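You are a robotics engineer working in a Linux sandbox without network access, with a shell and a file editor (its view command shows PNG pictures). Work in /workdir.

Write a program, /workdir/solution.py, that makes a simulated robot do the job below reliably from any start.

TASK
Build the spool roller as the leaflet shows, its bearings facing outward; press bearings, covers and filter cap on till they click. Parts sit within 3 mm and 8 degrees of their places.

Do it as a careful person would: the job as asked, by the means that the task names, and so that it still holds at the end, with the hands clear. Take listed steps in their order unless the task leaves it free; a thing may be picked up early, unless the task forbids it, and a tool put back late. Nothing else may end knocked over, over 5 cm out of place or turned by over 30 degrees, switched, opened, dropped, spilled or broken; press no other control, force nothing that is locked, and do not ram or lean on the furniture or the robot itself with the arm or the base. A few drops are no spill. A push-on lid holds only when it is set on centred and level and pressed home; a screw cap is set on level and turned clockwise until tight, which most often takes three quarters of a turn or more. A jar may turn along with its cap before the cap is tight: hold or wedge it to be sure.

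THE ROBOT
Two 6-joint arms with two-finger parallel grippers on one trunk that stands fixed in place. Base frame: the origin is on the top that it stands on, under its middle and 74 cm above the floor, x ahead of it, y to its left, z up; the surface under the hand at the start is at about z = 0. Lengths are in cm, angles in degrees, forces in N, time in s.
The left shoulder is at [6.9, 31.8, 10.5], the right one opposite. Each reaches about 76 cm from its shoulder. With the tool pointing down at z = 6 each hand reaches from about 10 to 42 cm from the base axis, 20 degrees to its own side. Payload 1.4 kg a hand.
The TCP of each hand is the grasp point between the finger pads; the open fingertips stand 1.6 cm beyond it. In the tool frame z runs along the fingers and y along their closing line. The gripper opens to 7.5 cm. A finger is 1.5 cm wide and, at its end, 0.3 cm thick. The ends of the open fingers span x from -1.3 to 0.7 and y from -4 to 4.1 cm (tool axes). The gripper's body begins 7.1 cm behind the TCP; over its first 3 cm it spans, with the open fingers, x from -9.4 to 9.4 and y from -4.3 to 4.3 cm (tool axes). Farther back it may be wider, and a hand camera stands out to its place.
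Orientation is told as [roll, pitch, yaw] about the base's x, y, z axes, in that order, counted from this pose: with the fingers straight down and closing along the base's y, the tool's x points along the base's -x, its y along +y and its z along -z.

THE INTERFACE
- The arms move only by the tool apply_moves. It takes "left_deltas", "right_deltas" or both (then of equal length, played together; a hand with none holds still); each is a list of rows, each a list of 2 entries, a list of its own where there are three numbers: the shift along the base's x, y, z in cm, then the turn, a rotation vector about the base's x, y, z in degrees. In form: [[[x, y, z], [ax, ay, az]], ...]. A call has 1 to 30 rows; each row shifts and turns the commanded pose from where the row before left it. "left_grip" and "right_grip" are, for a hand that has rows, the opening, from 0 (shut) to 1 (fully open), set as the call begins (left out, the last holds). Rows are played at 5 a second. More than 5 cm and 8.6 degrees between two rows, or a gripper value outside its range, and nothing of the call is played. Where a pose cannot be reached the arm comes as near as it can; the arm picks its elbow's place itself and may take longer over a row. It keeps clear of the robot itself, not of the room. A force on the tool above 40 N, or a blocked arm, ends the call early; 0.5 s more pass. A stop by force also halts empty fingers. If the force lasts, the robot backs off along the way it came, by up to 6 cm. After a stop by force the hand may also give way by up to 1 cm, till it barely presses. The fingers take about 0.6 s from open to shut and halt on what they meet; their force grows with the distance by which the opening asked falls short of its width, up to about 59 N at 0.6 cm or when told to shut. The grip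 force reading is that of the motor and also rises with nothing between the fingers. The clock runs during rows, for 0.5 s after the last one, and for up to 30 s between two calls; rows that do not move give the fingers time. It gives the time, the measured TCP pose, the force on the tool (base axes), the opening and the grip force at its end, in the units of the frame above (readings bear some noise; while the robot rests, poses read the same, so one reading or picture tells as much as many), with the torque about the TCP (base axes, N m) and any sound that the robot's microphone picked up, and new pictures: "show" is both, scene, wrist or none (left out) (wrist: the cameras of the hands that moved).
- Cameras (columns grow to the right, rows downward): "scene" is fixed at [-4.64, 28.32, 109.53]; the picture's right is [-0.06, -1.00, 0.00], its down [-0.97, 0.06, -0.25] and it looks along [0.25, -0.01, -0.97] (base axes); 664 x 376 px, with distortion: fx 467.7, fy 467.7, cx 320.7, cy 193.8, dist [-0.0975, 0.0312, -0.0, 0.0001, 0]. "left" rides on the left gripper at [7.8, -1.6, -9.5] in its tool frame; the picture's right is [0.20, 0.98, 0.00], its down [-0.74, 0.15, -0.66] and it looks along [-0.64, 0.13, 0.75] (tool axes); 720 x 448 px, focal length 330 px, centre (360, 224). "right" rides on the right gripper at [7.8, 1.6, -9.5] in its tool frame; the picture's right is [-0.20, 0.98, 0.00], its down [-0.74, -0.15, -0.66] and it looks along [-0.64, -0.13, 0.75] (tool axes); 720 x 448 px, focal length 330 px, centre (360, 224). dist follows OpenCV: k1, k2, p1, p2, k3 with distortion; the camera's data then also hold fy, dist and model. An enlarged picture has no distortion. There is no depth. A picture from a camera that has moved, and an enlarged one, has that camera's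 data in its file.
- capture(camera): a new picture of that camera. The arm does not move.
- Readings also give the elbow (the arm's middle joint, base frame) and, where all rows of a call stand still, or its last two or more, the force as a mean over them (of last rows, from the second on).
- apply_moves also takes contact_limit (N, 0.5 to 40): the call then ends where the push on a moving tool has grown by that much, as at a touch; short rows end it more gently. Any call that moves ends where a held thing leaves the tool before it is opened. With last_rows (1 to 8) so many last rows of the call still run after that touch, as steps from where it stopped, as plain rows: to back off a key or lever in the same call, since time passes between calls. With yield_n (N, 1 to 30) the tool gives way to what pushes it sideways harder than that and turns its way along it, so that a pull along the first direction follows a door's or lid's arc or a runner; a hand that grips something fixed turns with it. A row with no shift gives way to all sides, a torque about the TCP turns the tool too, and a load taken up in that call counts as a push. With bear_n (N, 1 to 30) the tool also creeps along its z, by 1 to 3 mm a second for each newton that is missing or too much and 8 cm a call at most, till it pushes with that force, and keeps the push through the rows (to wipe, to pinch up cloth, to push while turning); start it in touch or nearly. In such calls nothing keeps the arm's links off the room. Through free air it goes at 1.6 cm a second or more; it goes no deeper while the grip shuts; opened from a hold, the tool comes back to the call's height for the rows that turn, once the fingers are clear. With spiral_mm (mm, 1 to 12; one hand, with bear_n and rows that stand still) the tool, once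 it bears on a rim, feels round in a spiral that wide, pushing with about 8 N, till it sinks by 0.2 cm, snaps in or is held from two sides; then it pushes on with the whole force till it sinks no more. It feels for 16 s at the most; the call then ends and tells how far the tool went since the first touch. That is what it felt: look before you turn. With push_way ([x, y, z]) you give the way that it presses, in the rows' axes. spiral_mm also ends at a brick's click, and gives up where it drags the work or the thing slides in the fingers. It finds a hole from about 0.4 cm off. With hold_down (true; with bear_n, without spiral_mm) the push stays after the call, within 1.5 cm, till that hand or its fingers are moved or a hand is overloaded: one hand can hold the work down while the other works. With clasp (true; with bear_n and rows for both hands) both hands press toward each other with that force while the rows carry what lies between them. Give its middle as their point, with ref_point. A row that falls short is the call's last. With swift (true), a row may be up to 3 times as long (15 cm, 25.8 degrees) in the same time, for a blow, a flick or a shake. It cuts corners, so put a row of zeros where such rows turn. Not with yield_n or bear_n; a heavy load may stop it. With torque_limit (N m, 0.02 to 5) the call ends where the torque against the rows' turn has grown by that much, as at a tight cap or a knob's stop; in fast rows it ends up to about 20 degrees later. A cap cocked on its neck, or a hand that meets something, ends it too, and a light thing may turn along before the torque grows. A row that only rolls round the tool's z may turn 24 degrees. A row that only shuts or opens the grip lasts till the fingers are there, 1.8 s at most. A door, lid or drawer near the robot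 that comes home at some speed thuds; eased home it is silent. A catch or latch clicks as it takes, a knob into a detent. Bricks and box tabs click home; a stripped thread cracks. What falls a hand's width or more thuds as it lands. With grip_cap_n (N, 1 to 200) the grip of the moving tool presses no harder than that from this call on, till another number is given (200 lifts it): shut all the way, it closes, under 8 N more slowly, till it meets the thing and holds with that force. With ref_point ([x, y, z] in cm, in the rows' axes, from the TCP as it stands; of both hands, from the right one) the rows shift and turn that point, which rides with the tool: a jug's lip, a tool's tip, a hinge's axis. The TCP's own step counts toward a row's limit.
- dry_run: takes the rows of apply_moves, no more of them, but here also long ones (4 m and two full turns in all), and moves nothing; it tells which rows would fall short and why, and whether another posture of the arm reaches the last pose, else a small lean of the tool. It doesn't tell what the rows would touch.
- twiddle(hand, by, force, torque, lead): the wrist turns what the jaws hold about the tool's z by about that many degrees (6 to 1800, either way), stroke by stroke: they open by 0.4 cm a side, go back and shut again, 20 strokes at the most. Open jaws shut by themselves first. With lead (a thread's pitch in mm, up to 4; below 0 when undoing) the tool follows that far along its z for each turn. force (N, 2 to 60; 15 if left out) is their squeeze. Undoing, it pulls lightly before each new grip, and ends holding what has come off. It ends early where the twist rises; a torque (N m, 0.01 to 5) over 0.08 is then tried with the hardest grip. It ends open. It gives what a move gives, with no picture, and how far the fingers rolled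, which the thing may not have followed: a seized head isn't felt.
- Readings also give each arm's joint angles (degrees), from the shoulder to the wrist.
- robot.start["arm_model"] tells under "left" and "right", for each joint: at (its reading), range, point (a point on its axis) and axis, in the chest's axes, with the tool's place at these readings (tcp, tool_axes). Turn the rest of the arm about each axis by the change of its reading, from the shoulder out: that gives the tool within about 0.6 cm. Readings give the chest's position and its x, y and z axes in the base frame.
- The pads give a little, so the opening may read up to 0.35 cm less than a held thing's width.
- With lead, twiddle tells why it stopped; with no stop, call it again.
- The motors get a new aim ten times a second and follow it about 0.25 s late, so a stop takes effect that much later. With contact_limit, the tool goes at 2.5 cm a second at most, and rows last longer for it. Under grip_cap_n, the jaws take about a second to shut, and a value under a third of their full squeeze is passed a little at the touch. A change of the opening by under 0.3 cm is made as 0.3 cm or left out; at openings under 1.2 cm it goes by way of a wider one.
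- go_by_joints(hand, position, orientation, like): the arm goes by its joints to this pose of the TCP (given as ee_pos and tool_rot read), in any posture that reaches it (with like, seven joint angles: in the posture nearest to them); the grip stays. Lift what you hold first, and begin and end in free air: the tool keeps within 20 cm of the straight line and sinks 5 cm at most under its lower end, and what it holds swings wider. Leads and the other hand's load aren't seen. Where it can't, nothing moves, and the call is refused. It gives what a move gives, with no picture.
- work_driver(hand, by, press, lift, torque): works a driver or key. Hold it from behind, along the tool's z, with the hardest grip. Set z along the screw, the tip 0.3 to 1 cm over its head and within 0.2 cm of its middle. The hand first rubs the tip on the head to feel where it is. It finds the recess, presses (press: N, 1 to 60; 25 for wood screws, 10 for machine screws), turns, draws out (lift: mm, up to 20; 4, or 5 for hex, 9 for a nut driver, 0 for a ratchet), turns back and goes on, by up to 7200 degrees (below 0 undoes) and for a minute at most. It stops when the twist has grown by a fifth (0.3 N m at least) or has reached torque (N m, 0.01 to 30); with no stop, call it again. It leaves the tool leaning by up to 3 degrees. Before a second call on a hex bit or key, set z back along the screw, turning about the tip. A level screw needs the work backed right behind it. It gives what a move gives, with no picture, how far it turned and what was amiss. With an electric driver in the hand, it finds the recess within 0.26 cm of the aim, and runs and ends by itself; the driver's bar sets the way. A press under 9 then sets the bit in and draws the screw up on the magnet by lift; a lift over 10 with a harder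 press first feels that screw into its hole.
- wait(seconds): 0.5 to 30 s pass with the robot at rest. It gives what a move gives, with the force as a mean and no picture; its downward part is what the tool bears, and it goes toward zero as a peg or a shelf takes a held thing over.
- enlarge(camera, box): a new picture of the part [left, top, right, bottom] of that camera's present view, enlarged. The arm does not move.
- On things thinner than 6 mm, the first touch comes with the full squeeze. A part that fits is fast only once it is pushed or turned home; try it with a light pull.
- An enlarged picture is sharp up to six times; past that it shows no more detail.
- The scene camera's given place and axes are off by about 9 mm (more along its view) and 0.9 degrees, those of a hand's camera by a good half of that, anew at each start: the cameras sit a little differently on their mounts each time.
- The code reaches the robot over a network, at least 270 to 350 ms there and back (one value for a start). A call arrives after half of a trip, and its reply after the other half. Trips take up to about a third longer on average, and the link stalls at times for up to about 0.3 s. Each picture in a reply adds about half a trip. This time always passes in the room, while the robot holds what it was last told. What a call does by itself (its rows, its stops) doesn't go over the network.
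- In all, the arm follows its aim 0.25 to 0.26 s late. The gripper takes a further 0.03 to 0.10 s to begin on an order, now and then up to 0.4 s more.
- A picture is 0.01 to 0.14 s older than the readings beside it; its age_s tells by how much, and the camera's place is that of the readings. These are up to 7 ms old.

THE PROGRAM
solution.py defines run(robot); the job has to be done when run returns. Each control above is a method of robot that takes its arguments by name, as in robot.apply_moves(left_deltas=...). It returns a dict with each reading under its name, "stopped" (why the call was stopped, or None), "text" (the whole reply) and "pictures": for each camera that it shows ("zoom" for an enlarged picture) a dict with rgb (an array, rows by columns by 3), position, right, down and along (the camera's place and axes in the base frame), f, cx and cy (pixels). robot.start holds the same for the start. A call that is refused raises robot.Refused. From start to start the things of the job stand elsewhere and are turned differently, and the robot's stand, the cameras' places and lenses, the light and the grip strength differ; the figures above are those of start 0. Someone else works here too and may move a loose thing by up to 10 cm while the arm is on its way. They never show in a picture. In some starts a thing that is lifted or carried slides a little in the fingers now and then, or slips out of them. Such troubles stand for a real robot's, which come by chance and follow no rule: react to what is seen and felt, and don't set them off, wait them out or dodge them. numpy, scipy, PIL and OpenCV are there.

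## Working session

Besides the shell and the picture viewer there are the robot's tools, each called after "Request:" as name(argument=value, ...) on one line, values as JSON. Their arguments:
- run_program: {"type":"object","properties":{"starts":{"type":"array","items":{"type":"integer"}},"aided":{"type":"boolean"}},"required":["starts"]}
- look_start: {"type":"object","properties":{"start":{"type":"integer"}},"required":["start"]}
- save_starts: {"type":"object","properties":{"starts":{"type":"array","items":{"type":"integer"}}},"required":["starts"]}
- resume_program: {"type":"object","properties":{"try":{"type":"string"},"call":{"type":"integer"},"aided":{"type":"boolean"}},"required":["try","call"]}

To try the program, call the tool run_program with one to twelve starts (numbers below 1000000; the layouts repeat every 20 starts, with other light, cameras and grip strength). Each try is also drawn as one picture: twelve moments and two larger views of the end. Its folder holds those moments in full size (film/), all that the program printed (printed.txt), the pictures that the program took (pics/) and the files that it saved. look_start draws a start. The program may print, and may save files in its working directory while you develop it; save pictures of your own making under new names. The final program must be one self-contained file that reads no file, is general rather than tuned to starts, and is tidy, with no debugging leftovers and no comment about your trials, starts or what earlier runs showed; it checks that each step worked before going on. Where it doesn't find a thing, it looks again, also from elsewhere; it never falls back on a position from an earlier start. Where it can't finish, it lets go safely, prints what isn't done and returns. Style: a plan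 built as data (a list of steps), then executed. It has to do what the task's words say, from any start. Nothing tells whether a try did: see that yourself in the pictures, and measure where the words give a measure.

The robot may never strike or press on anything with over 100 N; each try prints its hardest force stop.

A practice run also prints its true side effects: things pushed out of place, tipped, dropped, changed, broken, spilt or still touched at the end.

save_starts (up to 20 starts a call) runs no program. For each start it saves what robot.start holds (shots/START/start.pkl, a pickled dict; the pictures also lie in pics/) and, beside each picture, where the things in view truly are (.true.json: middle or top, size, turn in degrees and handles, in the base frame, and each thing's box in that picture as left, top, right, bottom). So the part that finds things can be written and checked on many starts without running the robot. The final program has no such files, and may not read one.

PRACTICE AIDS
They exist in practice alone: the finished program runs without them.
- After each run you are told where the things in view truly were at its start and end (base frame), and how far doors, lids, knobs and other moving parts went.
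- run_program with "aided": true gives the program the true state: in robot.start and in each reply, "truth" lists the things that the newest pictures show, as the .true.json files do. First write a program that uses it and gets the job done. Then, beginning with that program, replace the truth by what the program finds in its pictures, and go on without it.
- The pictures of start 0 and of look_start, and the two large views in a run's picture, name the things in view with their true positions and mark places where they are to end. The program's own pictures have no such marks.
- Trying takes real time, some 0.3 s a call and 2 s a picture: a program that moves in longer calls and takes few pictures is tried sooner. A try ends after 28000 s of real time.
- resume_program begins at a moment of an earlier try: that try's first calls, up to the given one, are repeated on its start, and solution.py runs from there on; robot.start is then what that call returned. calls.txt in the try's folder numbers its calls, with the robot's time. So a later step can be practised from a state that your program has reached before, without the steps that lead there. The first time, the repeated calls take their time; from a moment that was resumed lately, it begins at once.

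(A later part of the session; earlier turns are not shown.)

```bash
cd /workdir && cat src/40_arm.py src/45_grasps.py src/50_hand.py
```

```text
# ---------------------------------------------------------------- the arms and the room they need

SIDE = {"left": 1, "right": -1}
OTHER = {"left": "right", "right": "left"}
JOINT_LOW, JOINT_HIGH = np.array([-148, -88, 2, -88, 2, -118]), np.array([173, 118, 175, 88, 178, 118])
UPPER_ARM, FOREARM, WRIST_DROP = 26.4, np.array([24.5, 0, 6]), 7.395
WRIST = np.array([-4.4, 0, -16.64])     # in tool axes


def shoulder(side):
    return np.array([6, 30 * SIDE[side], 10.5])


def joints_for(side, tool):
    """The six joint angles for a pose of the tool, or for each of many. NaN where it is out of reach."""
    sign, axes = SIDE[side], tool[..., :3, :3]
    x, y, z = np.moveaxis(tool[..., :3, 3] + axes @ WRIST - shoulder(side), -1, 0)
    swing = np.arctan2(y, x)
    cos, sin = np.cos(swing)[..., None], np.sin(swing)[..., None]
    outward, sideways = cos * axes[..., 0, :] + sin * axes[..., 1, :], cos * axes[..., 1, :] - sin * axes[..., 0, :]
    pitch = np.arctan2(-outward[..., 2], -axes[..., 2, 2])
    bend, roll = np.arcsin(np.clip(sideways[..., 2], -1, 1)), np.arctan2(-sideways[..., 0], sideways[..., 1])
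    out, up = np.hypot(x, y) - 2 + WRIST_DROP * np.sin(pitch), z + WRIST_DROP * np.cos(pitch)
    forearm = size(FOREARM)
    with np.errstate(invalid="ignore"):
        fold = np.arccos((out ** 2 + up ** 2 - UPPER_ARM ** 2 - forearm ** 2) / (2 * UPPER_ARM * forearm))
    lift = np.arctan2(out, up) - np.arctan2(forearm * np.sin(fold), UPPER_ARM + forearm * np.cos(fold))
    fold = fold + np.arctan2(FOREARM[2], FOREARM[0])
    return np.degrees(np.stack([-sign * swing, lift, fold, pitch + np.pi - lift - fold,
                                np.pi / 2 + sign * bend, sign * roll], -1))


def joint_room(joints):
    """How far each joint is from its nearer stop."""
    return np.nan_to_num(np.minimum(joints - JOINT_LOW, JOINT_HIGH - joints), nan=-99.0)


def links_for(side, joints):
    """The poses of the upper arm, the forearm, the wrist link and the tool."""
    sign = SIDE[side]
    upper = pose(shoulder(side), turn(-sign * joints[0] * Z)) @ pose(2 * X, turn(joints[1] * Y))
    fore = upper @ pose(UPPER_ARM * Z, turn((joints[2] - 90) * Y))
    wrist = fore @ pose(FOREARM, turn((joints[3] - 90) * Y))
    rolled = pose(-WRIST_DROP * Z, turn(sign * (joints[4] - 90) * X) @ turn(sign * joints[5] * Z) @ turn(180 * Y))
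    return upper, fore, wrist, wrist @ rolled @ pose(-WRIST)


def chain(first, last, count):
    """A row of balls; a ball is x, y, z and radius."""
    return np.linspace(first, last, count)


def carried(where, balls):
    """The balls at a pose, or at each of many poses in turn."""
    places = balls[:, :3] @ np.swapaxes(where[..., :3, :3], -1, -2) + where[..., None, :3, 3]
    return np.c_[places.reshape(-1, 3), np.resize(balls[:, 3], places.size // 3)]


LINK_BALLS = [chain((0, 0, 0, 5), (0, 0, UPPER_ARM, 5), 6),
              chain((5, 0, 6, 4), (*FOREARM, 4), 6),
              np.array([(4, 0, -2, 3), (4, 0, -WRIST_DROP, 3.4), (7.5, 0, -WRIST_DROP, 3.4)])]


@lru_cache(None)
def hand_balls(opening):
    """Balls that fill the fingers, the gripper's body and the camera, in tool axes, with room for a lean."""
    fingers, z = [], TIP[2] - 0.15
    while z > -7.5:
        back, inner, outer = (np.interp(z, FINGER[:, 0], FINGER[:, k]) for k in (1, 2, 3))
        r = (outer - inner) / 2
        count = int((FRONT - back) / (2 * r)) + 1
        fingers += [chain((back + r, side * (opening / 2 + inner + r), z, r),
                          (FRONT - r, side * (opening / 2 + inner + r), z, r), count) for side in (1, -1)]
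        z -= 1.7 * r
    body = [chain((-8, y, -8.6, 1.8), (-0.6, y, -8.6, 1.8), 4) for y in (-3, 0, 3)]
    motors = [chain((-4.4, 0, -11, 3.4), (-4.4, 0, -17.5, 3.4), 3), [(-8, 0, -11.5, 2.4)]]
    camera = [chain((9, -1.6, -11.2, 1.9), (9, 1.6, -11.2, 1.9), 2), chain((0, 0, -13, 1), (6.5, 0, -12, 1.8), 4)]
    balls = np.concatenate(fingers + body + motors + camera)
    balls[:, 3] += 0.03 * size(balls[:, :3] - TIP)
    return balls


def arm_balls(side, joints, hand):
    """All balls of an arm at these angles; `hand` holds those that ride with the tool."""
    return np.concatenate([carried(link, balls) for link, balls in zip(links_for(side, joints), LINK_BALLS + [hand])])


def gap_between(balls, others):
    return (cdist(balls[:, :3], others[:, :3]) - balls[:, 3:] - others[:, 3]).min()


Box = namedtuple("Box", "where half corner")     # its upright edges are rounded by `corner`


def gap_to_boxes(balls, boxes):
    """For each ball, the gap to the nearest box."""
    where, half, corner = (np.array(column) for column in zip(*boxes))
    beyond = np.abs((balls[None, :, :3] - where[:, None, :3, 3]) @ where[:, :3, :3]) - half[:, None]
    x, y, z = beyond[..., 0] + corner[:, None], beyond[..., 1] + corner[:, None], beyond[..., 2]

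    def joined(a, b):
        return np.hypot(np.maximum(a, 0), np.maximum(b, 0)) + np.minimum(np.maximum(a, b), 0)

    return joined(joined(x, y) - corner[:, None], z).min(0) - balls[:, 3]


def boxes_of(kind, where):
    boxes = []
    for piece in SHAPES[kind].pieces:
        low, high = piece.min(0), piece.max(0)
        half = (high - low) / 2
        is_round = abs(half[0] - half[1]) < 0.01
        boxes.append(Box(where @ pose(low + half), half, half[0] * is_round))
    return boxes


@lru_cache(None)
def balls_of(kind):
    """Balls round the edges of a part."""
    ends = SHAPES[kind].ends
    points = np.linspace(ends[:, 0], ends[:, 1], 12).reshape(-1, 3)
    points = points[np.unique(np.rint(points / 1.2), axis=0, return_index=True)[1]]
    return np.c_[points, np.full(len(points), 0.2)]


BENCH = Box(pose((30, 0, -10)), (99, 150, 10), 0)
CAMERA_STAND = [Box(pose((0, 0, 0)), (5.5, 5.5, 11), 5.5), Box(pose((-2, 0, 40)), (4, 4, 40), 4)]


def find_way(start, goal, room, wanted):
    """Joint angles to pass through, so that `room(joints)` stays above `wanted`, or grows from a tight end."""
    tight = [min(wanted, room(end) - 0.3) for end in (start, goal)]

    def is_free(a, b):
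        shares = np.linspace(0, 1, int(np.abs(b - a).max() / 4) + 2)
        for share in sorted(shares, key=lambda s: (4 * s + 0.1) % 1):
            at = a + (b - a) * share
            least = min(wanted, *(low + 0.04 * np.abs(at - end).max() for low, end in zip(tight, (start, goal))))
            if room(at) < least:
                return False
        return True

    if is_free(start, goal):
        return [goal]
    trees = [[[start]], [[goal]]]
    for draw in range(400):
        spread = min(1, 0.25 + draw / 60) * np.array([25, 15, 20, 25, 25, 30])
        via = start + (goal - start) * RANDOM.random(6) + RANDOM.normal([0, -5, -5, 0, 0, 0], spread)
        via = np.clip(via, JOINT_LOW + 3, JOINT_HIGH - 3)
        nearest = [min(tree, key=lambda way: size(way[-1] - via) + 25 * len(way)) for tree in trees]
        linked = [room(via) > wanted and is_free(way[-1], via) for way in nearest]
        if all(linked):
            return nearest[0][1:] + [via] + nearest[1][::-1]
        for tree, way, link in zip(trees, nearest, linked):
            tree += [way + [via]] * int(link)
    return None


# ---------------------------------------------------------------- grasps and hand-overs

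# `tool` is the hand's pose in the part's frame, `width` what the fingers then span, `gap` their opening on the way.
Grasp = namedtuple("Grasp", "name tool width gap cost")


def grasps_at(name, tip, along, closing, width, gap, cost=0.0, rolls=(0, 180), yaws=(0,)):
    """Grasps with the finger ends at `tip`: rolled about the hand's own z, and yawed about the part's z."""
    return [Grasp(name, spin(yaw * Z) @ frame(tip, closing, along) @ spin(roll * Z) @ pose(-TIP), width, gap, cost)
            for yaw in yaws for roll in rolls]


def round_grasps(top, bottom, side):
    """Each argument is the height of the finger ends on the part's axis, and the part's width there."""
    grasps = (grasps_at("mount", top[0] * Z, -Z, Y, top[1], top[1] + 1.4, rolls=ALL_ROUND)
              + grasps_at("bottom", bottom[0] * Z, Z, Y, bottom[1], bottom[1] + 1.4, rolls=ALL_ROUND))
    for along in (turn(lean * Y) @ -X for lean in (0, -30, 30)):
        grasps += grasps_at("side", side[0] * Z + 0.5 * along, along, Y, side[1], side[1] + 1.4, yaws=ALL_ROUND)
    return grasps


ALL_ROUND = range(0, 360, 30)
GRASPS = {
    "cheek": (grasps_at("mount", (0, -0.4, 0), -Y, Z, 0.6, 2.4)
              + grasps_at("edges", (0, -0.85, -0.18), -Z, Y, 4.9, 6.1)
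              + grasps_at("back", (0, -0.85, 0.18), Z, Y, 4.9, 6.1)
              + [grasp for end in (-1, 1) for grasp in
                 grasps_at("pin", (end * PIN_X, 0, 0.5), -Z, X, 0.72, 2.4, cost=15)
                 + grasps_at("corner", (end * 3.3, -1.1, 0), (-end, 1, 0), Z, 0.6, 2.4)]),
    "cover": (grasps_at("mount", (0, 0.6, 0), -Y, Z, 0.44, 1.8, yaws=(0, 180))
              + grasps_at("rib", (2.0, 0, 0.4), -Z, Y, 0.85, 2.2, yaws=(0, 180))
              + grasps_at("back", (3.3, 0, 0.15), Z, Y, 2.8, 4.2, yaws=(0, 180))
              + grasps_at("end", (3.6, 0, 0), -X, Z, 0.44, 2.2, yaws=(0, 180))),
    "bearing": (grasps_at("mount", (0.5, 0, 0), -X, Z, 0.7, 1.9, yaws=ALL_ROUND)
                + grasps_at("lying", -0.45 * Z, -Z, Y, 2.2, 3.6, rolls=ALL_ROUND)
                + grasps_at("lying", 0.45 * Z, Z, Y, 2.2, 3.6, rolls=ALL_ROUND)),
    "cup": round_grasps((-0.2, 2.8), (-0.55, 1.8), (0.2, 2.8)),
    "plug": round_grasps((0.4, 2.0), (-0.4, 2.0), (0, 2.0)),
    "cap": round_grasps((-0.3, 3.1), (-0.2, 3.1), (-0.2, 3.1)),
}
BACK_OFF = 4.0       # a hand comes in straight from this far
MEETING_LOW, MEETING_HIGH = np.array([11, -16, 3]), np.array([36, 20, 24])


def backed(tool, distance):
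    return tool @ pose(-distance * Z)


def hands_fit(giving, taking):
    """The least gap between the hands while one comes in open, and then the other leaves open."""
    return min(gap_between(carried(holder.tool, hand_balls(holder.width)),
                           carried(backed(mover.tool, distance), hand_balls(mover.gap)))
               for holder, mover in ((giving, taking), (taking, giving)) for distance in (0, 0.6, 1.5, BACK_OFF))


def find_meeting(kind, grasps, boxes, rounds=4):
    """A low pose of the part at which both hands have their grasps (a dict by side), and its cost; or None."""
    def reach_cost(parts):
        cost = parts[:, 2, 3] + 0.15 * size(parts[:, :2, 3] - (15, 4))
        for side, grasp in grasps.items():
            for distance in (0, BACK_OFF):
                room = joint_room(joints_for(side, parts @ backed(grasp.tool, distance)))
                cost += 0.02 * (np.maximum(18 - room, 0) ** 2).sum(1) + 100 * (room.min(1) < 5)
        return cost

    def room_cost(parts):
        balls = np.concatenate([balls_of(kind)] + [carried(backed(grasp.tool, distance), hand_balls(grasp.gap)[-50:])
                                                   for grasp in grasps.values() for distance in (0, BACK_OFF)])
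        gaps = gap_to_boxes(carried(parts, balls), boxes).reshape(len(parts), -1).min(1)
        return 6 * np.maximum(2 - gaps, 0) + 100 * (gaps < 1)

    def scattered(places, turns):
        parts = np.tile(np.eye(4), (len(places), 1, 1))
        parts[:, :3, 3], parts[:, :3, :3] = places, turns
        return parts

    parts = scattered(RANDOM.uniform(MEETING_LOW, MEETING_HIGH, (8000, 3)), Rotation.random(8000, RANDOM).as_matrix())
    parts = parts[np.argsort(reach_cost(parts) - parts[:, 2, 3])[:150]]
    for spread in 0.75 ** np.arange(rounds * 2):
        costs = reach_cost(parts) + room_cost(parts)
        order = np.argsort(costs)
        best, cost = parts[order[0]], costs[order[0]]
        seeds = parts[np.repeat(order[:10], 10)]
        turns = Rotation.from_rotvec(RANDOM.normal(0, 0.2 * spread, (100, 3))).as_matrix() @ seeds[:, :3, :3]
        places = np.clip(RANDOM.normal(seeds[:, :3, 3], 3 * spread), MEETING_LOW, MEETING_HIGH)
        parts = np.r_[seeds[::10], scattered(places, turns)]
    return (best, cost) if cost < 100 else None


@lru_cache(None)
def takers(kind, giving):
    """The grasps, by number, with which the other hand can take over from this one, each with a rough cost."""
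    options, grasps = [], GRASPS[kind]
    for number, taking in enumerate(grasps):
        spread = angle(grasps[giving].tool[:3, 2], taking.tool[:3, 2])
        gap = hands_fit(grasps[giving], taking) if spread > 55 else 0
        if gap > 0.05:
            options.append((number, 8 + taking.cost + max(0, spread - 110) / 6 + 40 * max(0, 0.4 - gap)))
    return options


def plan_route(kind, picks, is_goal, boxes):
    """The best chain of (side, grasp number) from one of the `picks` (cost, side, grasp number) to a goal; or None."""
    queue, routes, reached = [(cost, [(side, number)]) for cost, side, number in picks], [], set()
    heapq.heapify(queue)
    while queue and len(routes) < 6:
        cost, route = heapq.heappop(queue)
        side, number = route[-1]
        if is_goal(side, number):
            meetings = [find_meeting(kind, {s: GRASPS[kind][n] for s, n in pair}, boxes)
                        for pair in zip(route, route[1:])]
            if all(meetings):
                routes.append((cost + sum(meeting[1] for meeting in meetings), route))
        elif len(route) < 3 and route[-1] not in reached:
            reached.add(route[-1])
            for taking, more in takers(kind, number):
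                heapq.heappush(queue, (cost + more, route + [(OTHER[side], taking)]))
    return min(routes)[1] if routes else None


# ---------------------------------------------------------------- one hand

class Setback(Exception):
    """Something did not go as it should; the step is tried again."""


class Thing:
    def __init__(self, kind, where):
        self.kind, self.where = kind, where


FULL_OPENING = 7.5


def tool_reading(reply, side):
    axes = Rotation.from_euler("xyz", reply[side + "_tool_rot"], degrees=True).as_matrix()
    return pose(reply[side + "_ee_pos"], axes @ turn(180 * Y))


class Hand:
    """An arm with its gripper and camera. `tool` is its pose as read, `aim` as commanded."""

    def __init__(self, bench, side):
        self.bench, self.robot, self.side = bench, bench.robot, side
        self.read(self.robot.start)
        self.aim = self.tool
        self.load, self.held = None, None     # the thing in the fingers, and its pose in tool axes
        shot = self.robot.start["pictures"][side]
        axes = Rotation.from_matrix(np.column_stack([shot["right"], shot["down"], shot["along"]])).as_matrix()
        self.lens = Picture(shot, inv(self.tool) @ pose(shot["position"], axes), wood_tint(shot["rgb"]))

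    @property
    def other(self):
        return self.bench.hands[OTHER[self.side]]

    def read(self, reply):
        self.tool, self.width = tool_reading(reply, self.side), reply[self.side + "_grip_width"]
        self.force = np.array(reply[self.side + "_contact_force"])

    def balls(self, opening=None):
        balls = hand_balls(round(self.width if opening is None else opening, 1))
        return np.r_[balls, carried(self.held, balls_of(self.load.kind))] if self.load else balls

    def play(self, aims, opening=None, **options):
        """Commands these poses, one a row. Gives the reply; a stop that was not asked for is a setback."""
        if opening is not None:
            options[self.side + "_grip"] = float(np.clip(opening / FULL_OPENING, 0, 1))
        for first in range(0, len(aims), 30):
            some = aims[first:first + 30]
            rows = [step_between(a, b).reshape(2, 3).tolist() for a, b in zip([self.aim] + some, some)]
            reply = self.robot.apply_moves(**{self.side + "_deltas": rows}, **options)
            self.read(reply)
            self.other.read(reply)
            self.aim = some[-1]
            if reply["stopped"] or "out of reach" in reply["text"]:
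                self.aim = self.tool
                if "contact_limit" not in options:
                    raise Setback(reply["stopped"] or f"the {self.side} hand fell short")
                break
        return reply

    def glide(self, goal, pace=1.5, **options):
        """Goes straight to `goal`, `pace` cm a row."""
        step = step_between(self.aim, goal)
        count = int(max(size(step[:3]) / pace, size(step[3:]) / min(8, 5 * pace))) + 1
        return self.play([nudged(self.aim, step * (k + 1) / count) for k in range(count)] + [goal], **options)

    def settle(self, goal, tolerance=0.1, pace=1.0):
        """Goes to `goal` and makes up for what the joints' friction leaves over."""
        for _ in range(4):
            miss = step_between(self.tool, goal)
            if size(miss[:3]) < tolerance and size(miss[3:]) < 10 * tolerance:
                break
            self.glide(nudged(self.aim, miss) if size(miss[:3]) < 0.8 else goal, pace)

    def grip(self, opening, force=200):
        return self.play([self.aim] * 2, opening, grip_cap_n=force)

    def room(self, boxes, opening=None):
        """A function that gives the least gap round this arm at given joint angles."""
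        hand = self.balls(opening)
        other = arm_balls(self.other.side, joints_for(self.other.side, self.other.tool), self.other.balls())

        def gap(joints):
            balls = arm_balls(self.side, joints, hand)
            return min(gap_to_boxes(balls[2:], boxes).min(), gap_between(balls, other) - 1,
                       gap_between(balls[-len(hand):], balls[:4]))

        return gap

    def travel(self, goal, opening=None):
        """Goes to `goal` round all that is in the way."""
        start, end = joints_for(self.side, self.aim), joints_for(self.side, goal)
        room = self.room(self.bench.boxes(), max(self.width, opening or 0))
        way = find_way(start, end, room, 2.5) if joint_room(end).min() > 0 else None
        if not way:
            raise Setback(f"the {self.side} hand finds no way")
        aims = [self.aim]
        for a, b in zip([start] + way, way):
            for joints in np.linspace(a, b, int(np.abs(b - a).max() * 2) + 2):
                aim = links_for(self.side, joints)[-1]
                step = step_between(aims[-1], aim)
                if size(step[:3]) > 3 or size(step[3:]) > 6.5:
                    aims.append(aim)
        self.play(aims[1:] + [goal] * 2, opening)
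        self.aim = nudged(self.aim, step_between(self.aim, self.tool) / 2)

    def park(self):
        """Gets out of the other hand's way."""
        self.travel(pointing_down((20, 26 * SIDE[self.side] + 7, 14), 0))

    def look(self, points=None, margin=0.8):
        """A picture from this hand's camera, enlarged round these points if any are given."""
        if points is None:
            shot = self.robot.capture(camera=self.side)["pictures"][self.side]
        else:
            points = apply(inv(self.tool), points)
            pixels, extent = np.clip(self.lens.pixels(points), 0, self.lens.extent), self.lens.extent
            border = 2 * margin * self.lens.focal / size(points - self.lens.eye[:3, 3]).mean()
            half = extent / 2 * np.clip(((np.ptp(pixels, axis=0) + border) / extent).max(), 1 / 6, 1)
            middle = np.clip((pixels.min(0) + pixels.max(0)) / 2, half, extent - half)
            box = np.r_[middle - half, middle + half].round().tolist()
            shot = self.robot.enlarge(camera=self.side, box=box)["pictures"]["zoom"]
        return Picture(shot, self.tool @ self.lens.eye, self.lens.tint, [(hand_shape(round(self.width, 1)), self.tool)])

    def find_camera(self):
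        """Finds how the camera sits on its mount, from the open fingers in its view."""
        fingers = hand_shape(round(self.width, 2), False)
        picture = self.look(apply(self.tool, fingers.corners), 0.3)
        picture.blockers = []
        seen, match = fit(None, self.tool, [picture], (0.5, 0.3), shape=fingers)
        if match < 0.5:
            raise Setback(f"the {self.side} camera does not show its fingers")
        self.lens.eye = inv(seen) @ picture.eye
```

```bash
cd /workdir && cat src/60_bench.py src/70_fetch.py dev/x_log.py dev/x_t1.py dev/lib.py dev/show.py dev/lg.sh
```

```text
# ---------------------------------------------------------------- what lies on the bench

# Where a hand goes to look round: x, y and yaw, at LOOKOUT_HEIGHT.
LOOKOUTS = {"right": [(18, -18, 10), (19, -2, 5)], "left": [(19, 59, 5), (21, 45, 5), (23, 31, 0), (20, 17, -5)]}
LOOKOUT_HEIGHT = 14


def pointing_down(place, yaw):
    return pose(place, turn(yaw * Z) @ turn(180 * Y))


class Bench:
    """Both hands, and all that they have seen."""

    def __init__(self, robot):
        self.robot = robot
        self.hands = {side: Hand(self, side) for side in SIDE}
        self.base = None
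        self.loose = []        # things that lie about
        self.fitted = {}       # by their steps' names: things on the base, posed in its frame
        self.paper = {}        # by strips of 4 cm in y: each x at which the leaflet's foot was seen
        self.surveyed = False

    def boxes(self, without=None):
        """All that the arms must keep off."""
        if not self.surveyed:
            return [BENCH, *CAMERA_STAND, Box(pose((60, 0, 0)), (43, 150, 9), 0)]
        boxes = [BENCH, *CAMERA_STAND]
        for strip, feet in self.paper.items():
            boxes.append(Box(pose((np.median(feet), 4 * strip, 0), turn(20 * Y)) @ pose((10, 0, 10)), (10, 3, 20), 0))
        if self.base is not None:
            boxes += boxes_of("base", self.base)
        for thing in self.fitted.values():
            boxes += boxes_of(thing.kind, self.base @ thing.where)
        return boxes + [box for thing in self.loose if thing is not without
                        for box in boxes_of(thing.kind, thing.where)]

    def note_leaflet(self, picture):
        paper = (picture.paint("paper") > 0.5).astype(np.uint8) * picture.open_view()
        paper = cv2.morphologyEx(paper, cv2.MORPH_OPEN, np.ones((3, 3), np.uint8))
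        count, labels, stats, _ = cv2.connectedComponentsWithStats(grown(paper, 2))
        for label in np.flatnonzero(stats[1:, cv2.CC_STAT_AREA] > 2500) + 1:
            rows, columns = np.nonzero(labels == label)
            places = picture.ground(np.c_[columns, rows], 0)
            nearer = picture.pixels(places - 1.5 * X)[:, None]
            on_bench = np.concatenate([sample(picture.paint("wood") * picture.open_view(), nearer[k:k + 30000])[:, 0]
                                       for k in range(0, len(nearer), 30000)]) > 0.5
            places = places[on_bench & (size(places - picture.eye[:3, 3]) < 55) & (places[:, 0] > 38)]
            strips = np.rint(places[:, 1] / 4).astype(int)
            for strip in np.unique(strips):
                if (strips == strip).sum() > 20:
                    self.paper.setdefault(strip, []).append(np.median(places[strips == strip, 0]))

    def scan(self, hand):
        """Takes a whole picture and brings what is known up to date with it."""
        picture = hand.look()
        if not self.surveyed:
            self.note_leaflet(picture)
        seen = []
        for kind in SHAPES:
            for patch, place in patches(picture, kind):
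                foot = np.median(self.paper.get(round(place[1] / 4), [55]))
                if 5 < place[0] < foot and size(place - picture.eye[:3, 3]) < 45:
                    where, sure = identify(picture, kind, patch, place, 1)
                    if sure > 0.3:
                        seen.append((sure, Thing(kind, where)))
        fresh = []
        for sure, thing in sorted(seen, key=lambda entry: -entry[0]):
            if thing.kind == "base":
                self.base = thing.where
            elif all(size(thing.where[:2, 3] - other.where[:2, 3]) > 1.8 for other in fresh):
                fresh.append(thing)
        self.loose = fresh + [old for old in self.loose if all(
            new.kind != old.kind or size(new.where[:2, 3] - old.where[:2, 3]) > (3.5 if new.kind == "bearing" else 6)
            for new in fresh)]
        return fresh

    def survey(self):
        for side, lookouts in LOOKOUTS.items():
            hand = self.hands[side]
            for number, (x, y, yaw) in enumerate(lookouts):
                hand.travel(pointing_down((x, y, LOOKOUT_HEIGHT), yaw))
                if not self.surveyed and number == 0:
                    hand.find_camera()
                    hand.grip(1.5)
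                self.scan(hand)
            hand.park()
        self.surveyed = True


# ---------------------------------------------------------------- fetching a part

SURE = 0.25


def outline_of(thing):
    return apply(thing.where, SHAPES[thing.kind].corners)


def sight(hand, thing, slack):
    """Finds anew where a lying thing is."""
    where, sure = follow(hand.look(outline_of(thing), 0.5 + 2 * slack[0]), thing.kind, thing.where, slack)
    if sure < SURE:
        raise Setback(f"the {thing.kind} is not where it was")
    thing.where = where


def sight_held(hand, slack):
    """Finds how the load sits in the fingers."""
    thing = hand.load
    thing.where = hand.tool @ hand.held
    sight(hand, thing, slack)
    hand.held = inv(hand.tool) @ thing.where


def sight_offered(hand, thing, slack):
    """Finds anew where the thing is that the other hand holds out."""
    giver = hand.other
    giver_at = inv(giver.held)
    picture = hand.look(outline_of(thing), 1.5 + 2 * slack[0])
    both = SHAPES[thing.kind].with_shape(hand_shape(round(giver.width, 1), False), giver_at)
    where, match = max((fit(None, thing.where, [picture], slack, shape=both) for _ in range(2)), key=lambda r: r[1])
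    if match < 0.4:
        raise Setback(f"the {hand.side} camera does not show the {thing.kind} in the other hand")
    rider = (hand_shape(round(giver.width, 1)), giver_at)
    thing.where = fit(thing.kind, where, [picture], (0.08, 1.5), [rider])[0]


def close_in(hand, thing, grasp, sighting):
    """Brings the open fingers round the thing, steering by the camera."""
    hand.travel(backed(thing.where @ grasp.tool, BACK_OFF), grasp.gap)
    sighting(hand, thing, (1.0, 5))
    for _ in range(3):
        hand.settle(backed(thing.where @ grasp.tool, 2), 0.25)
        sighting(hand, thing, (0.3, 3))
        miss = step_between(hand.tool, backed(thing.where @ grasp.tool, 2))
        if size(miss[:3]) < 0.5 and size(miss[3:]) < 5:
            break
    hand.settle(backed(thing.where @ grasp.tool, 2), 0.25)
    hand.settle(thing.where @ grasp.tool, 0.12)


def take_hold(hand, thing, grasp):
    hand.grip(0, GRIP_FORCE[thing.kind])
    if not -0.4 < hand.width - grasp.width < 0.3:
        hand.grip(grasp.gap)
        raise Setback(f"the fingers did not close on the {thing.kind} as they should")
    hand.load, hand.held = thing, inv(grasp.tool)


GRIP_FORCE = {"cheek": 40, "cover": 40, "bearing": 30, "cup": 15, "plug": 8, "cap": 15}


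def pick_up(hand, thing, grasp):
    close_in(hand, thing, grasp, sight)
    take_hold(hand, thing, grasp)
    hand.bench.loose.remove(thing)
    hand.glide(pose(4 * Z) @ hand.aim)
    sight_held(hand, (0.25, 5))


def hand_over(giver, giving, taking):
    taker, thing = giver.other, giver.load
    meeting = find_meeting(thing.kind, {giver.side: giving, taker.side: taking}, giver.bench.boxes())
    if not meeting:
        raise Setback("there is no room to change hands")
    giver.travel(meeting[0] @ inv(giver.held))
    sight_held(giver, (0.15, 4))
    close_in(taker, thing, taking, sight_offered)
    take_hold(taker, thing, taking)
    giver.load = None
    giver.grip(giving.gap)
    giver.glide(backed(giver.aim, BACK_OFF))
    sight_held(taker, (0.2, 4))


def vantage(hand, place):
    """The cost and the pose of the hand's best view of this place, just ahead of its fingers."""
    room, options = hand.room(hand.bench.boxes()), []
    outward = turn(heading(place - shoulder(hand.side)) * Z)
    for lean in (0, 12, 25, 40, -15):
        for roll in (0, -45, 45, -90, 90):
            tool = backed(pose(place, outward @ turn(-lean * Y)) @ pointing_down((0, 0, 0), roll), 9)
            joints = joints_for(hand.side, tool)
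            if joint_room(joints).min() > 3 and room(joints) > 1:
                options.append((abs(lean) / 5 + abs(roll) / 45 + 3 * max(0, 3.5 - room(joints)), tool))
    return min(options, key=lambda option: option[0], default=(np.inf, None))


def examine(bench, kind):
    """Has a close look at a thing of this kind and gives it, with its exact pose."""
    thing = min((t for t in bench.loose if t.kind == kind), key=lambda t: t.where[0, 3] - 0.2 * t.where[1, 3])
    side = "right" if size(thing.where[:2, 3] - shoulder("right")[:2]) < 46 else "left"
    hand = bench.hands[side]
    place = thing.where[:3, 3] * [1, 1, 0] + 2 * Z
    hand.travel(vantage(hand, place)[1], 1.5)
    fresh = bench.scan(hand)
    thing = min((t for t in fresh if t.kind == kind), key=lambda t: size(t.where[:3, 3] - place))
    picture = hand.look(outline_of(thing), 1.2)
    patch, place = min(patches(picture, kind), key=lambda found: size(found[1] - thing.where[:3, 3]))
    thing.where, sure = identify(picture, kind, patch, place, 2)
    return thing


def picks_for(bench, thing):
    picks, boxes = [], bench.boxes(thing)[1:]
    for side, hand in bench.hands.items():
        for number, grasp in enumerate(GRASPS[thing.kind]):
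            tool = thing.where @ grasp.tool
            lean = angle(tool[:3, 2], -Z)
            joints = joints_for(side, np.array([tool, backed(tool, BACK_OFF), pose(4 * Z) @ tool]))
            if lean < 45 and joint_room(joints).min() > 3:
                gap = gap_to_boxes(arm_balls(side, joints[0], hand_balls(grasp.gap)), boxes).min()
                cost = grasp.cost + lean / 3 + 3 * max(0, 3 - gap) + max(0, 15 - joint_room(joints).min())
                picks += [(cost, side, number)] * int(gap > 0)
    return picks


def fetch(bench, kind, seat):
    thing = examine(bench, kind)
    grasps = GRASPS[kind]

    def is_goal(side, number):
        return side == "left" and grasps[number].name == "mount" and (kind not in ("cheek", "cover") or grasps[number].tool[2, 1] < 0)

    route = plan_route(kind, picks_for(bench, thing), is_goal, bench.boxes(thing))
    say(route)
    pick_up(bench.hands[route[0][0]], thing, grasps[route[0][1]])
    for (side, giving), (_, taking) in zip(route, route[1:]):
        hand_over(bench.hands[side], grasps[giving], grasps[taking])
        bench.hands[side].park()
    return thing



# ======== DEV LOGGING
import pickle,time,traceback
np.set_printoptions(precision=2,suppress=True,linewidth=200)
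LOG=[];OUT=open('log.txt','w')
def say(*a): print(*a,file=OUT);OUT.flush()
_look=Hand.look
def look(self,*a,**k):
    p=_look(self,*a,**k);p.n=len(LOG)
    LOG.append(dict(png=cv2.imencode('.png',p.rgb.astype(np.uint8))[1],f=p.focal,cx=p.centre[0]+.5,cy=p.centre[1]+.5,eye=p.eye,tint=p.tint,side=self.side,tool=self.tool,width=self.width,other=self.other.tool,owidth=self.other.width,fits=[]))
    say('  pic',p.n,self.side,'f %.0f'%p.focal);return p
Hand.look=look
_fit=fit
def fit(kind,guess,pictures,slack,*a,**k):
    r=_fit(kind,guess,pictures,slack,*a,**k)
    for p in pictures:
        if hasattr(p,'n'): LOG[p.n]['fits'].append((kind,guess,r[0],r[1],slack))
    if not QUIET: say('   fit',kind,'match %.2f'%r[1],'at',r[0][:3,3],'moved',step_between(guess,r[0]))
    return r
_play=Hand.play
def play(self,aims,*a,**k):
    try:
        r=_play(self,aims,*a,**k)
    except Setback as e:
        say('  SETBACK in play',e,EXTRA(self.robot.last));raise
    say(' #%d t%.0f'%(self.robot.n,r['clock']),self.side[0],len(aims),a,k,self.tool[:3,3],'err',step_between(self.aim,self.tool)[:3],'F',self.force,'w',self.width,r[self.side+'_grasp_force'],EXTRA(r));return r
Hand.play=play
def EXTRA(r): return ' | '.join(x for x in r['text'].split('\n') if not x.startswith(('left_','right_','chest','clock','truth','left joints allow','right joints allow')))[:500]
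class Spy:
    def __init__(s,r): s.r=r;s.n=0;s.start=r.start;s.Refused=r.Refused;s.last=r.start
    def __getattr__(s,k):
        f=getattr(s.r,k)
        def g(**a):
            s.n+=1;s.last=f(**a);return s.last
        return g
def logged(f):
    def run(robot):
        try: f(Spy(robot))
        except Exception: traceback.print_exc(file=OUT);print(traceback.format_exc()[-600:])
        finally: pickle.dump(LOG,open('log.pkl','wb'));OUT.flush()
    return run
def _final(name):
    f=globals()[name]
    def g(picture,kind,*a,**k):
        QUIET.append(1)
        try: r=f(picture,kind,*a,**k)
        finally: QUIET.pop()
        if not QUIET:
            if r[1]>.15 or name!='identify': LOG[picture.n].setdefault('final',[]).append((kind,r[0]))
            if r[1]>.15 or name!='identify': say('   '+name,kind,'sure %.2f'%r[1],'at',r[0][:3,3],'tilt %.0f'%angle(r[0][:3,2],Z),*(['moved',step_between(a[0],r[0])] if name!='identify' else []))
        return r
    globals()[name]=g
QUIET=[]
for _n in ('identify','follow','locate'): _final(_n)
@logged
def run(robot):
    b=Bench(robot);b.survey();L=b.hands['left']
    seat=frame((-SLOT_X,SLOT_Y,4.3),Z,-X)
    t=fetch(b,'cheek',seat)
    L.travel(pose(5*Z)@b.base@seat@inv(L.held))
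    p=L.look().behind([(SHAPES['cheek'],L.tool@L.held)])
    b.base,m=fit('base',b.base,[p],(1.2,4))
    L.settle(b.base@pose(2.3*Z)@seat@inv(L.held))
    p=L.look(apply(b.base@seat,SHAPES['cheek'].corners)).behind([(SHAPES['cheek'],L.tool@L.held)])
    b.base,m=fit('base',b.base,[p],(.3,2))
import glob,pickle,json,time,sys
for _f in sorted(glob.glob('/workdir/src/[1-8]*.py')): exec(compile(open(_f).read(),_f,'exec'))
from PIL import Image
np.set_printoptions(precision=2,suppress=True,linewidth=170)
MNT={'left':pose((7.8,-1.61,-9.49),turn((-34.31,-27.95,74.71))),'right':pose((7.79,1.61,-9.5),turn((-29.46,-36.23,96.83)))}
def rd(r,h): return pose(r[h+'_ee_pos'],Rotation.from_euler('xyz',r[h+'_tool_rot'],degrees=True).as_matrix()@np.diag([-1.,1,-1]))
def shot(path):
    j=json.load(open(path+'.json'));j['rgb']=np.array(Image.open(path+'.png').convert('RGB'));return j
def eye_of(j): return pose(j['position'],Rotation.from_matrix(np.column_stack([j['right'],j['down'],j['along']])).as_matrix())
def overlay(pic,items,text='',gamma=.8):
    im=(255*(pic.rgb/255)**gamma).astype(np.uint8)
    for it in items:
        sh=SHAPES[it[0]] if isinstance(it[0],str) else it[0]
        _,px,_,o=pic.marks(sh,it[1],it[2] if len(it)>2 else ())
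        for p,k in zip(px,o): cv2.circle(im,tuple((p*16).round().astype(int)),8,(0,0,255) if k else (255,0,255),-1,cv2.LINE_AA,4)
    im=np.ascontiguousarray(im[::-1,::-1]);cv2.putText(im,text,(4,22),0,.7,(0,0,0),4);cv2.putText(im,text,(4,22),0,.7,(255,255,0),2);return im
def sheet(ims,out='/tmp/a.png',cols=2,scale=1):
    ims=[cv2.resize(i,(int(720*scale),int(448*scale)),interpolation=cv2.INTER_AREA) for i in ims]
    while len(ims)%cols: ims.append(ims[0]*0)
    Image.fromarray(np.vstack([np.hstack(ims[i:i+cols]) for i in range(0,len(ims),cols)])).save(out)
def load(run):
    L=pickle.load(open(glob.glob(f'/workdir/runs/{run}*/log.pkl')[0] if '_' not in run else f'/workdir/runs/{run}/log.pkl','rb'));out=[]
    for e in L:
        e['rgb']=cv2.imdecode(e['png'],1)
        p=Picture(e,e['eye'],e['tint'],[(hand_shape(round(e['width'],1)),e['tool'])]);p.e=e;out.append(p)
    return out
def truth(s):
    T={}
    for f in glob.glob(f'/workdir/shots/{s%20}/pics/*.true.json'):
        for t in json.load(open(f))['things']: T[(t['name'],tuple(np.round(t['centre'])))]=t
    return list(T.values())
exec(open('/workdir/dev/lib.py').read())
P=load(sys.argv[1]);cols=int(sys.argv[2]);sc=float(sys.argv[3]);ims=[];ns=[]
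for a in sys.argv[4:]:
    ns+=range(*map(int,a.split(':'))) if ':' in a else [int(a)]
for n in ns:
    if n>=len(P): break
    p=P[n];best={}
    for f in p.e['fits']:
        if f[0]: best[f[0],tuple((f[2][:3,3]/4).round())]=f
    items=[(f[0],f[2]) for f in best.values()] if 'final' not in p.e else p.e['final']
    ims.append(overlay(p,items,'%d %s'%(n,p.e['side'][0])))
sheet(ims,cols=cols,scale=sc)
#!/bin/bash
f=$(ls -d /workdir/runs/$1*/ | tail -1)log.txt
grep -E "=====|HELD|LOST|FAIL|cap_n|Error|Setback|pic" $f | sed 's/ right f.*//; s/ left f.*//; s/.*grip_cap_n.*\] w/ w/' | cut -c1-120 | tr '\n' ';' | sed 's/=====/\n/g; s/  */ /g'
```

```bash
cd /workdir && python dev/show.py 011_start9 3 0.7 10:24 && cut -c1-220 runs/011_start9/log.txt | tail -40
```

```text
 #40 t78 r 2 (0,) {'grip_cap_n': 40} [18.57 12.55  9.56] err [-0.1  -0.04  0.23] F [ 0.8 -0.3  0.8] w 0.55 46.7 
 #41 t79 l 2 (6.1,) {'grip_cap_n': 200} [13.29 11.48  7.21] err [-0.02 -0.02 -0.1 ] F [ 0.7 -0.9 -0.2] w 6.1 0.1 
 #42 t80 l 4 () {} [11.21 13.07 10.01] err [ 0.09  0.13 -0.32] F [-0.3  0.4 -1. ] w 6.1 0.0 
  pic 16 right f 482
   follow cheek sure 0.75 at [15.63 14.01  6.21] tilt 45 moved [ 0.08 -0.03  0.07 -0.39 -0.19 -0.64]
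 #45 t92 l 46 (None,) {} [20.02 33.   13.93] err [ 0.02  0.   -0.07] F [-0.3 -0.7  0. ] w 6.1 0.0 
 #46 t98 r 22 (None,) {} [18.51 -0.07  9.5 ] err [-0.03  0.08  0.02] F [1.1 0.8 0.4] w 0.53 45.6 
  pic 17 right f 485
   follow cheek sure 0.70 at [17.07  3.72  7.27] tilt 51 moved [-0.02 -0.08  0.    0.26 -0.21 -0.1 ]
 #48 t103 l 17 (2.4,) {} [19.09  7.98  9.27] err [0.1  0.03 0.15] F [0.6 0.2 0.1] w 2.4 0.1 
  pic 18 left f 380
   fit None match 0.82 at [16.92  1.94  7.34] moved [-0.14 -1.77  0.08 -7.28  2.38  2.51]
   fit None match 0.83 at [16.95  2.17  7.38] moved [-0.12 -1.55  0.12 -5.35  2.42  1.3 ]
   fit cheek match 0.92 at [16.95  2.12  7.38] moved [-0.   -0.05 -0.01 -0.51  0.03  0.49]
 #50 t105 l 5 () {} [18.22  4.78  8.02] err [ 0.14  0.01 -0.17] F [ 1.   1.1 -0.3] w 2.4 0.1 
  pic 19 left f 401
   fit None match 0.84 at [16.63  2.18  7.49] moved [-0.32  0.06  0.12 -0.03  0.14 -1.1 ]
   fit None match 0.76 at [16.63  2.47  7.53] moved [-0.31  0.35  0.15 -0.02  0.75 -2.35]
   fit cheek match 0.90 at [16.65  2.23  7.51] moved [ 0.02  0.05  0.02 -0.64  0.    0.65]
 #52 t107 l 2 () {} [17.6   5.02  8.13] err [-0.06  0.14 -0.34] F [-0.6  0.9 -0.6] w 2.4 0.1 
 #53 t108 l 2 () {} [17.8   4.8   8.36] err [-0.06  0.06 -0.28] F [-1.5 -0.8  0.1] w 2.4 0.0 
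  pic 20 left f 397
   fit None match 0.83 at [16.64  2.14  7.49] moved [-0.01 -0.09 -0.02 -0.57  0.01  0.22]
   fit None match 0.84 at [16.64  2.12  7.49] moved [-0.01 -0.11 -0.02 -0.66  0.02  0.28]
   fit cheek match 0.90 at [16.64  2.16  7.48] moved [-0.    0.04 -0.01  0.41  0.02 -0.23]
 #55 t111 l 4 () {} [16.98  2.97  7.88] err [-0.07 -0.05  0.1 ] F [ 0.4 -0.2  0.7] w 2.4 0.2 
 #56 t112 l 2 () {} [17.08  2.97  7.79] err [-0.04 -0.11  0.11] F [0.5 0.  0.5] w 2.4 0.1 
 #57 t114 l 2 (0,) {'grip_cap_n': 40} [16.91  3.02  7.72] err [-0.21 -0.06  0.04] F [-0.2 -0.1 -1.3] w 0.5 51.0 
 #58 t115 r 2 (2.4,) {'grip_cap_n': 200} [18.55 -0.12  9.39] err [ 0.03 -0.01 -0.1 ] F [ 0.3  0.8 -0.2] w 2.42 0.1 
 #59 t117 r 4 () {} [18.94 -3.83 10.55] err [0.   0.14 0.11] F [ 0.2  1.6 -0.8] w 2.42 0.0 
  pic 21 left f 428
   follow cheek sure 0.66 at [16.55  2.17  7.34] tilt 49 moved [ 0.04  0.01 -0.06  1.16 -0.06 -1.9 ]
 #61 t123 r 25 (None,) {} [ 20.07 -18.92  14.1 ] err [0.07 0.08 0.1 ] F [ 0.7 -0.3  0.9] w 2.42 0.1 
 #62 t129 l 27 (None,) {} [25.95 27.4   9.85] err [-0.04 -0.11 -0.04] F [ 1.  -0.4  0.1] w 0.5 51.1 
  pic 22 left f 330
   fit base match 0.91 at [29.11 25.08  0.25] moved [ 0.55  0.62  0.46  1.06 -2.    0.17]
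 #64 t132 l 4 () {} [26.17 27.96  7.57] err [-0.09 -0.16 -0.04] F [-0.5 -0.6  0.7] w 0.5 50.8 
 #65 t133 l 2 () {} [26.22 28.1   7.57] err [-0.13 -0.18 -0.08] F [1.2 0.  0. ] w 0.5 50.8 
  pic 23 left f 477
   fit base match 0.88 at [29.09 25.25  0.32] moved [-0.02  0.17  0.07 -0.07  0.07  0.22]
```

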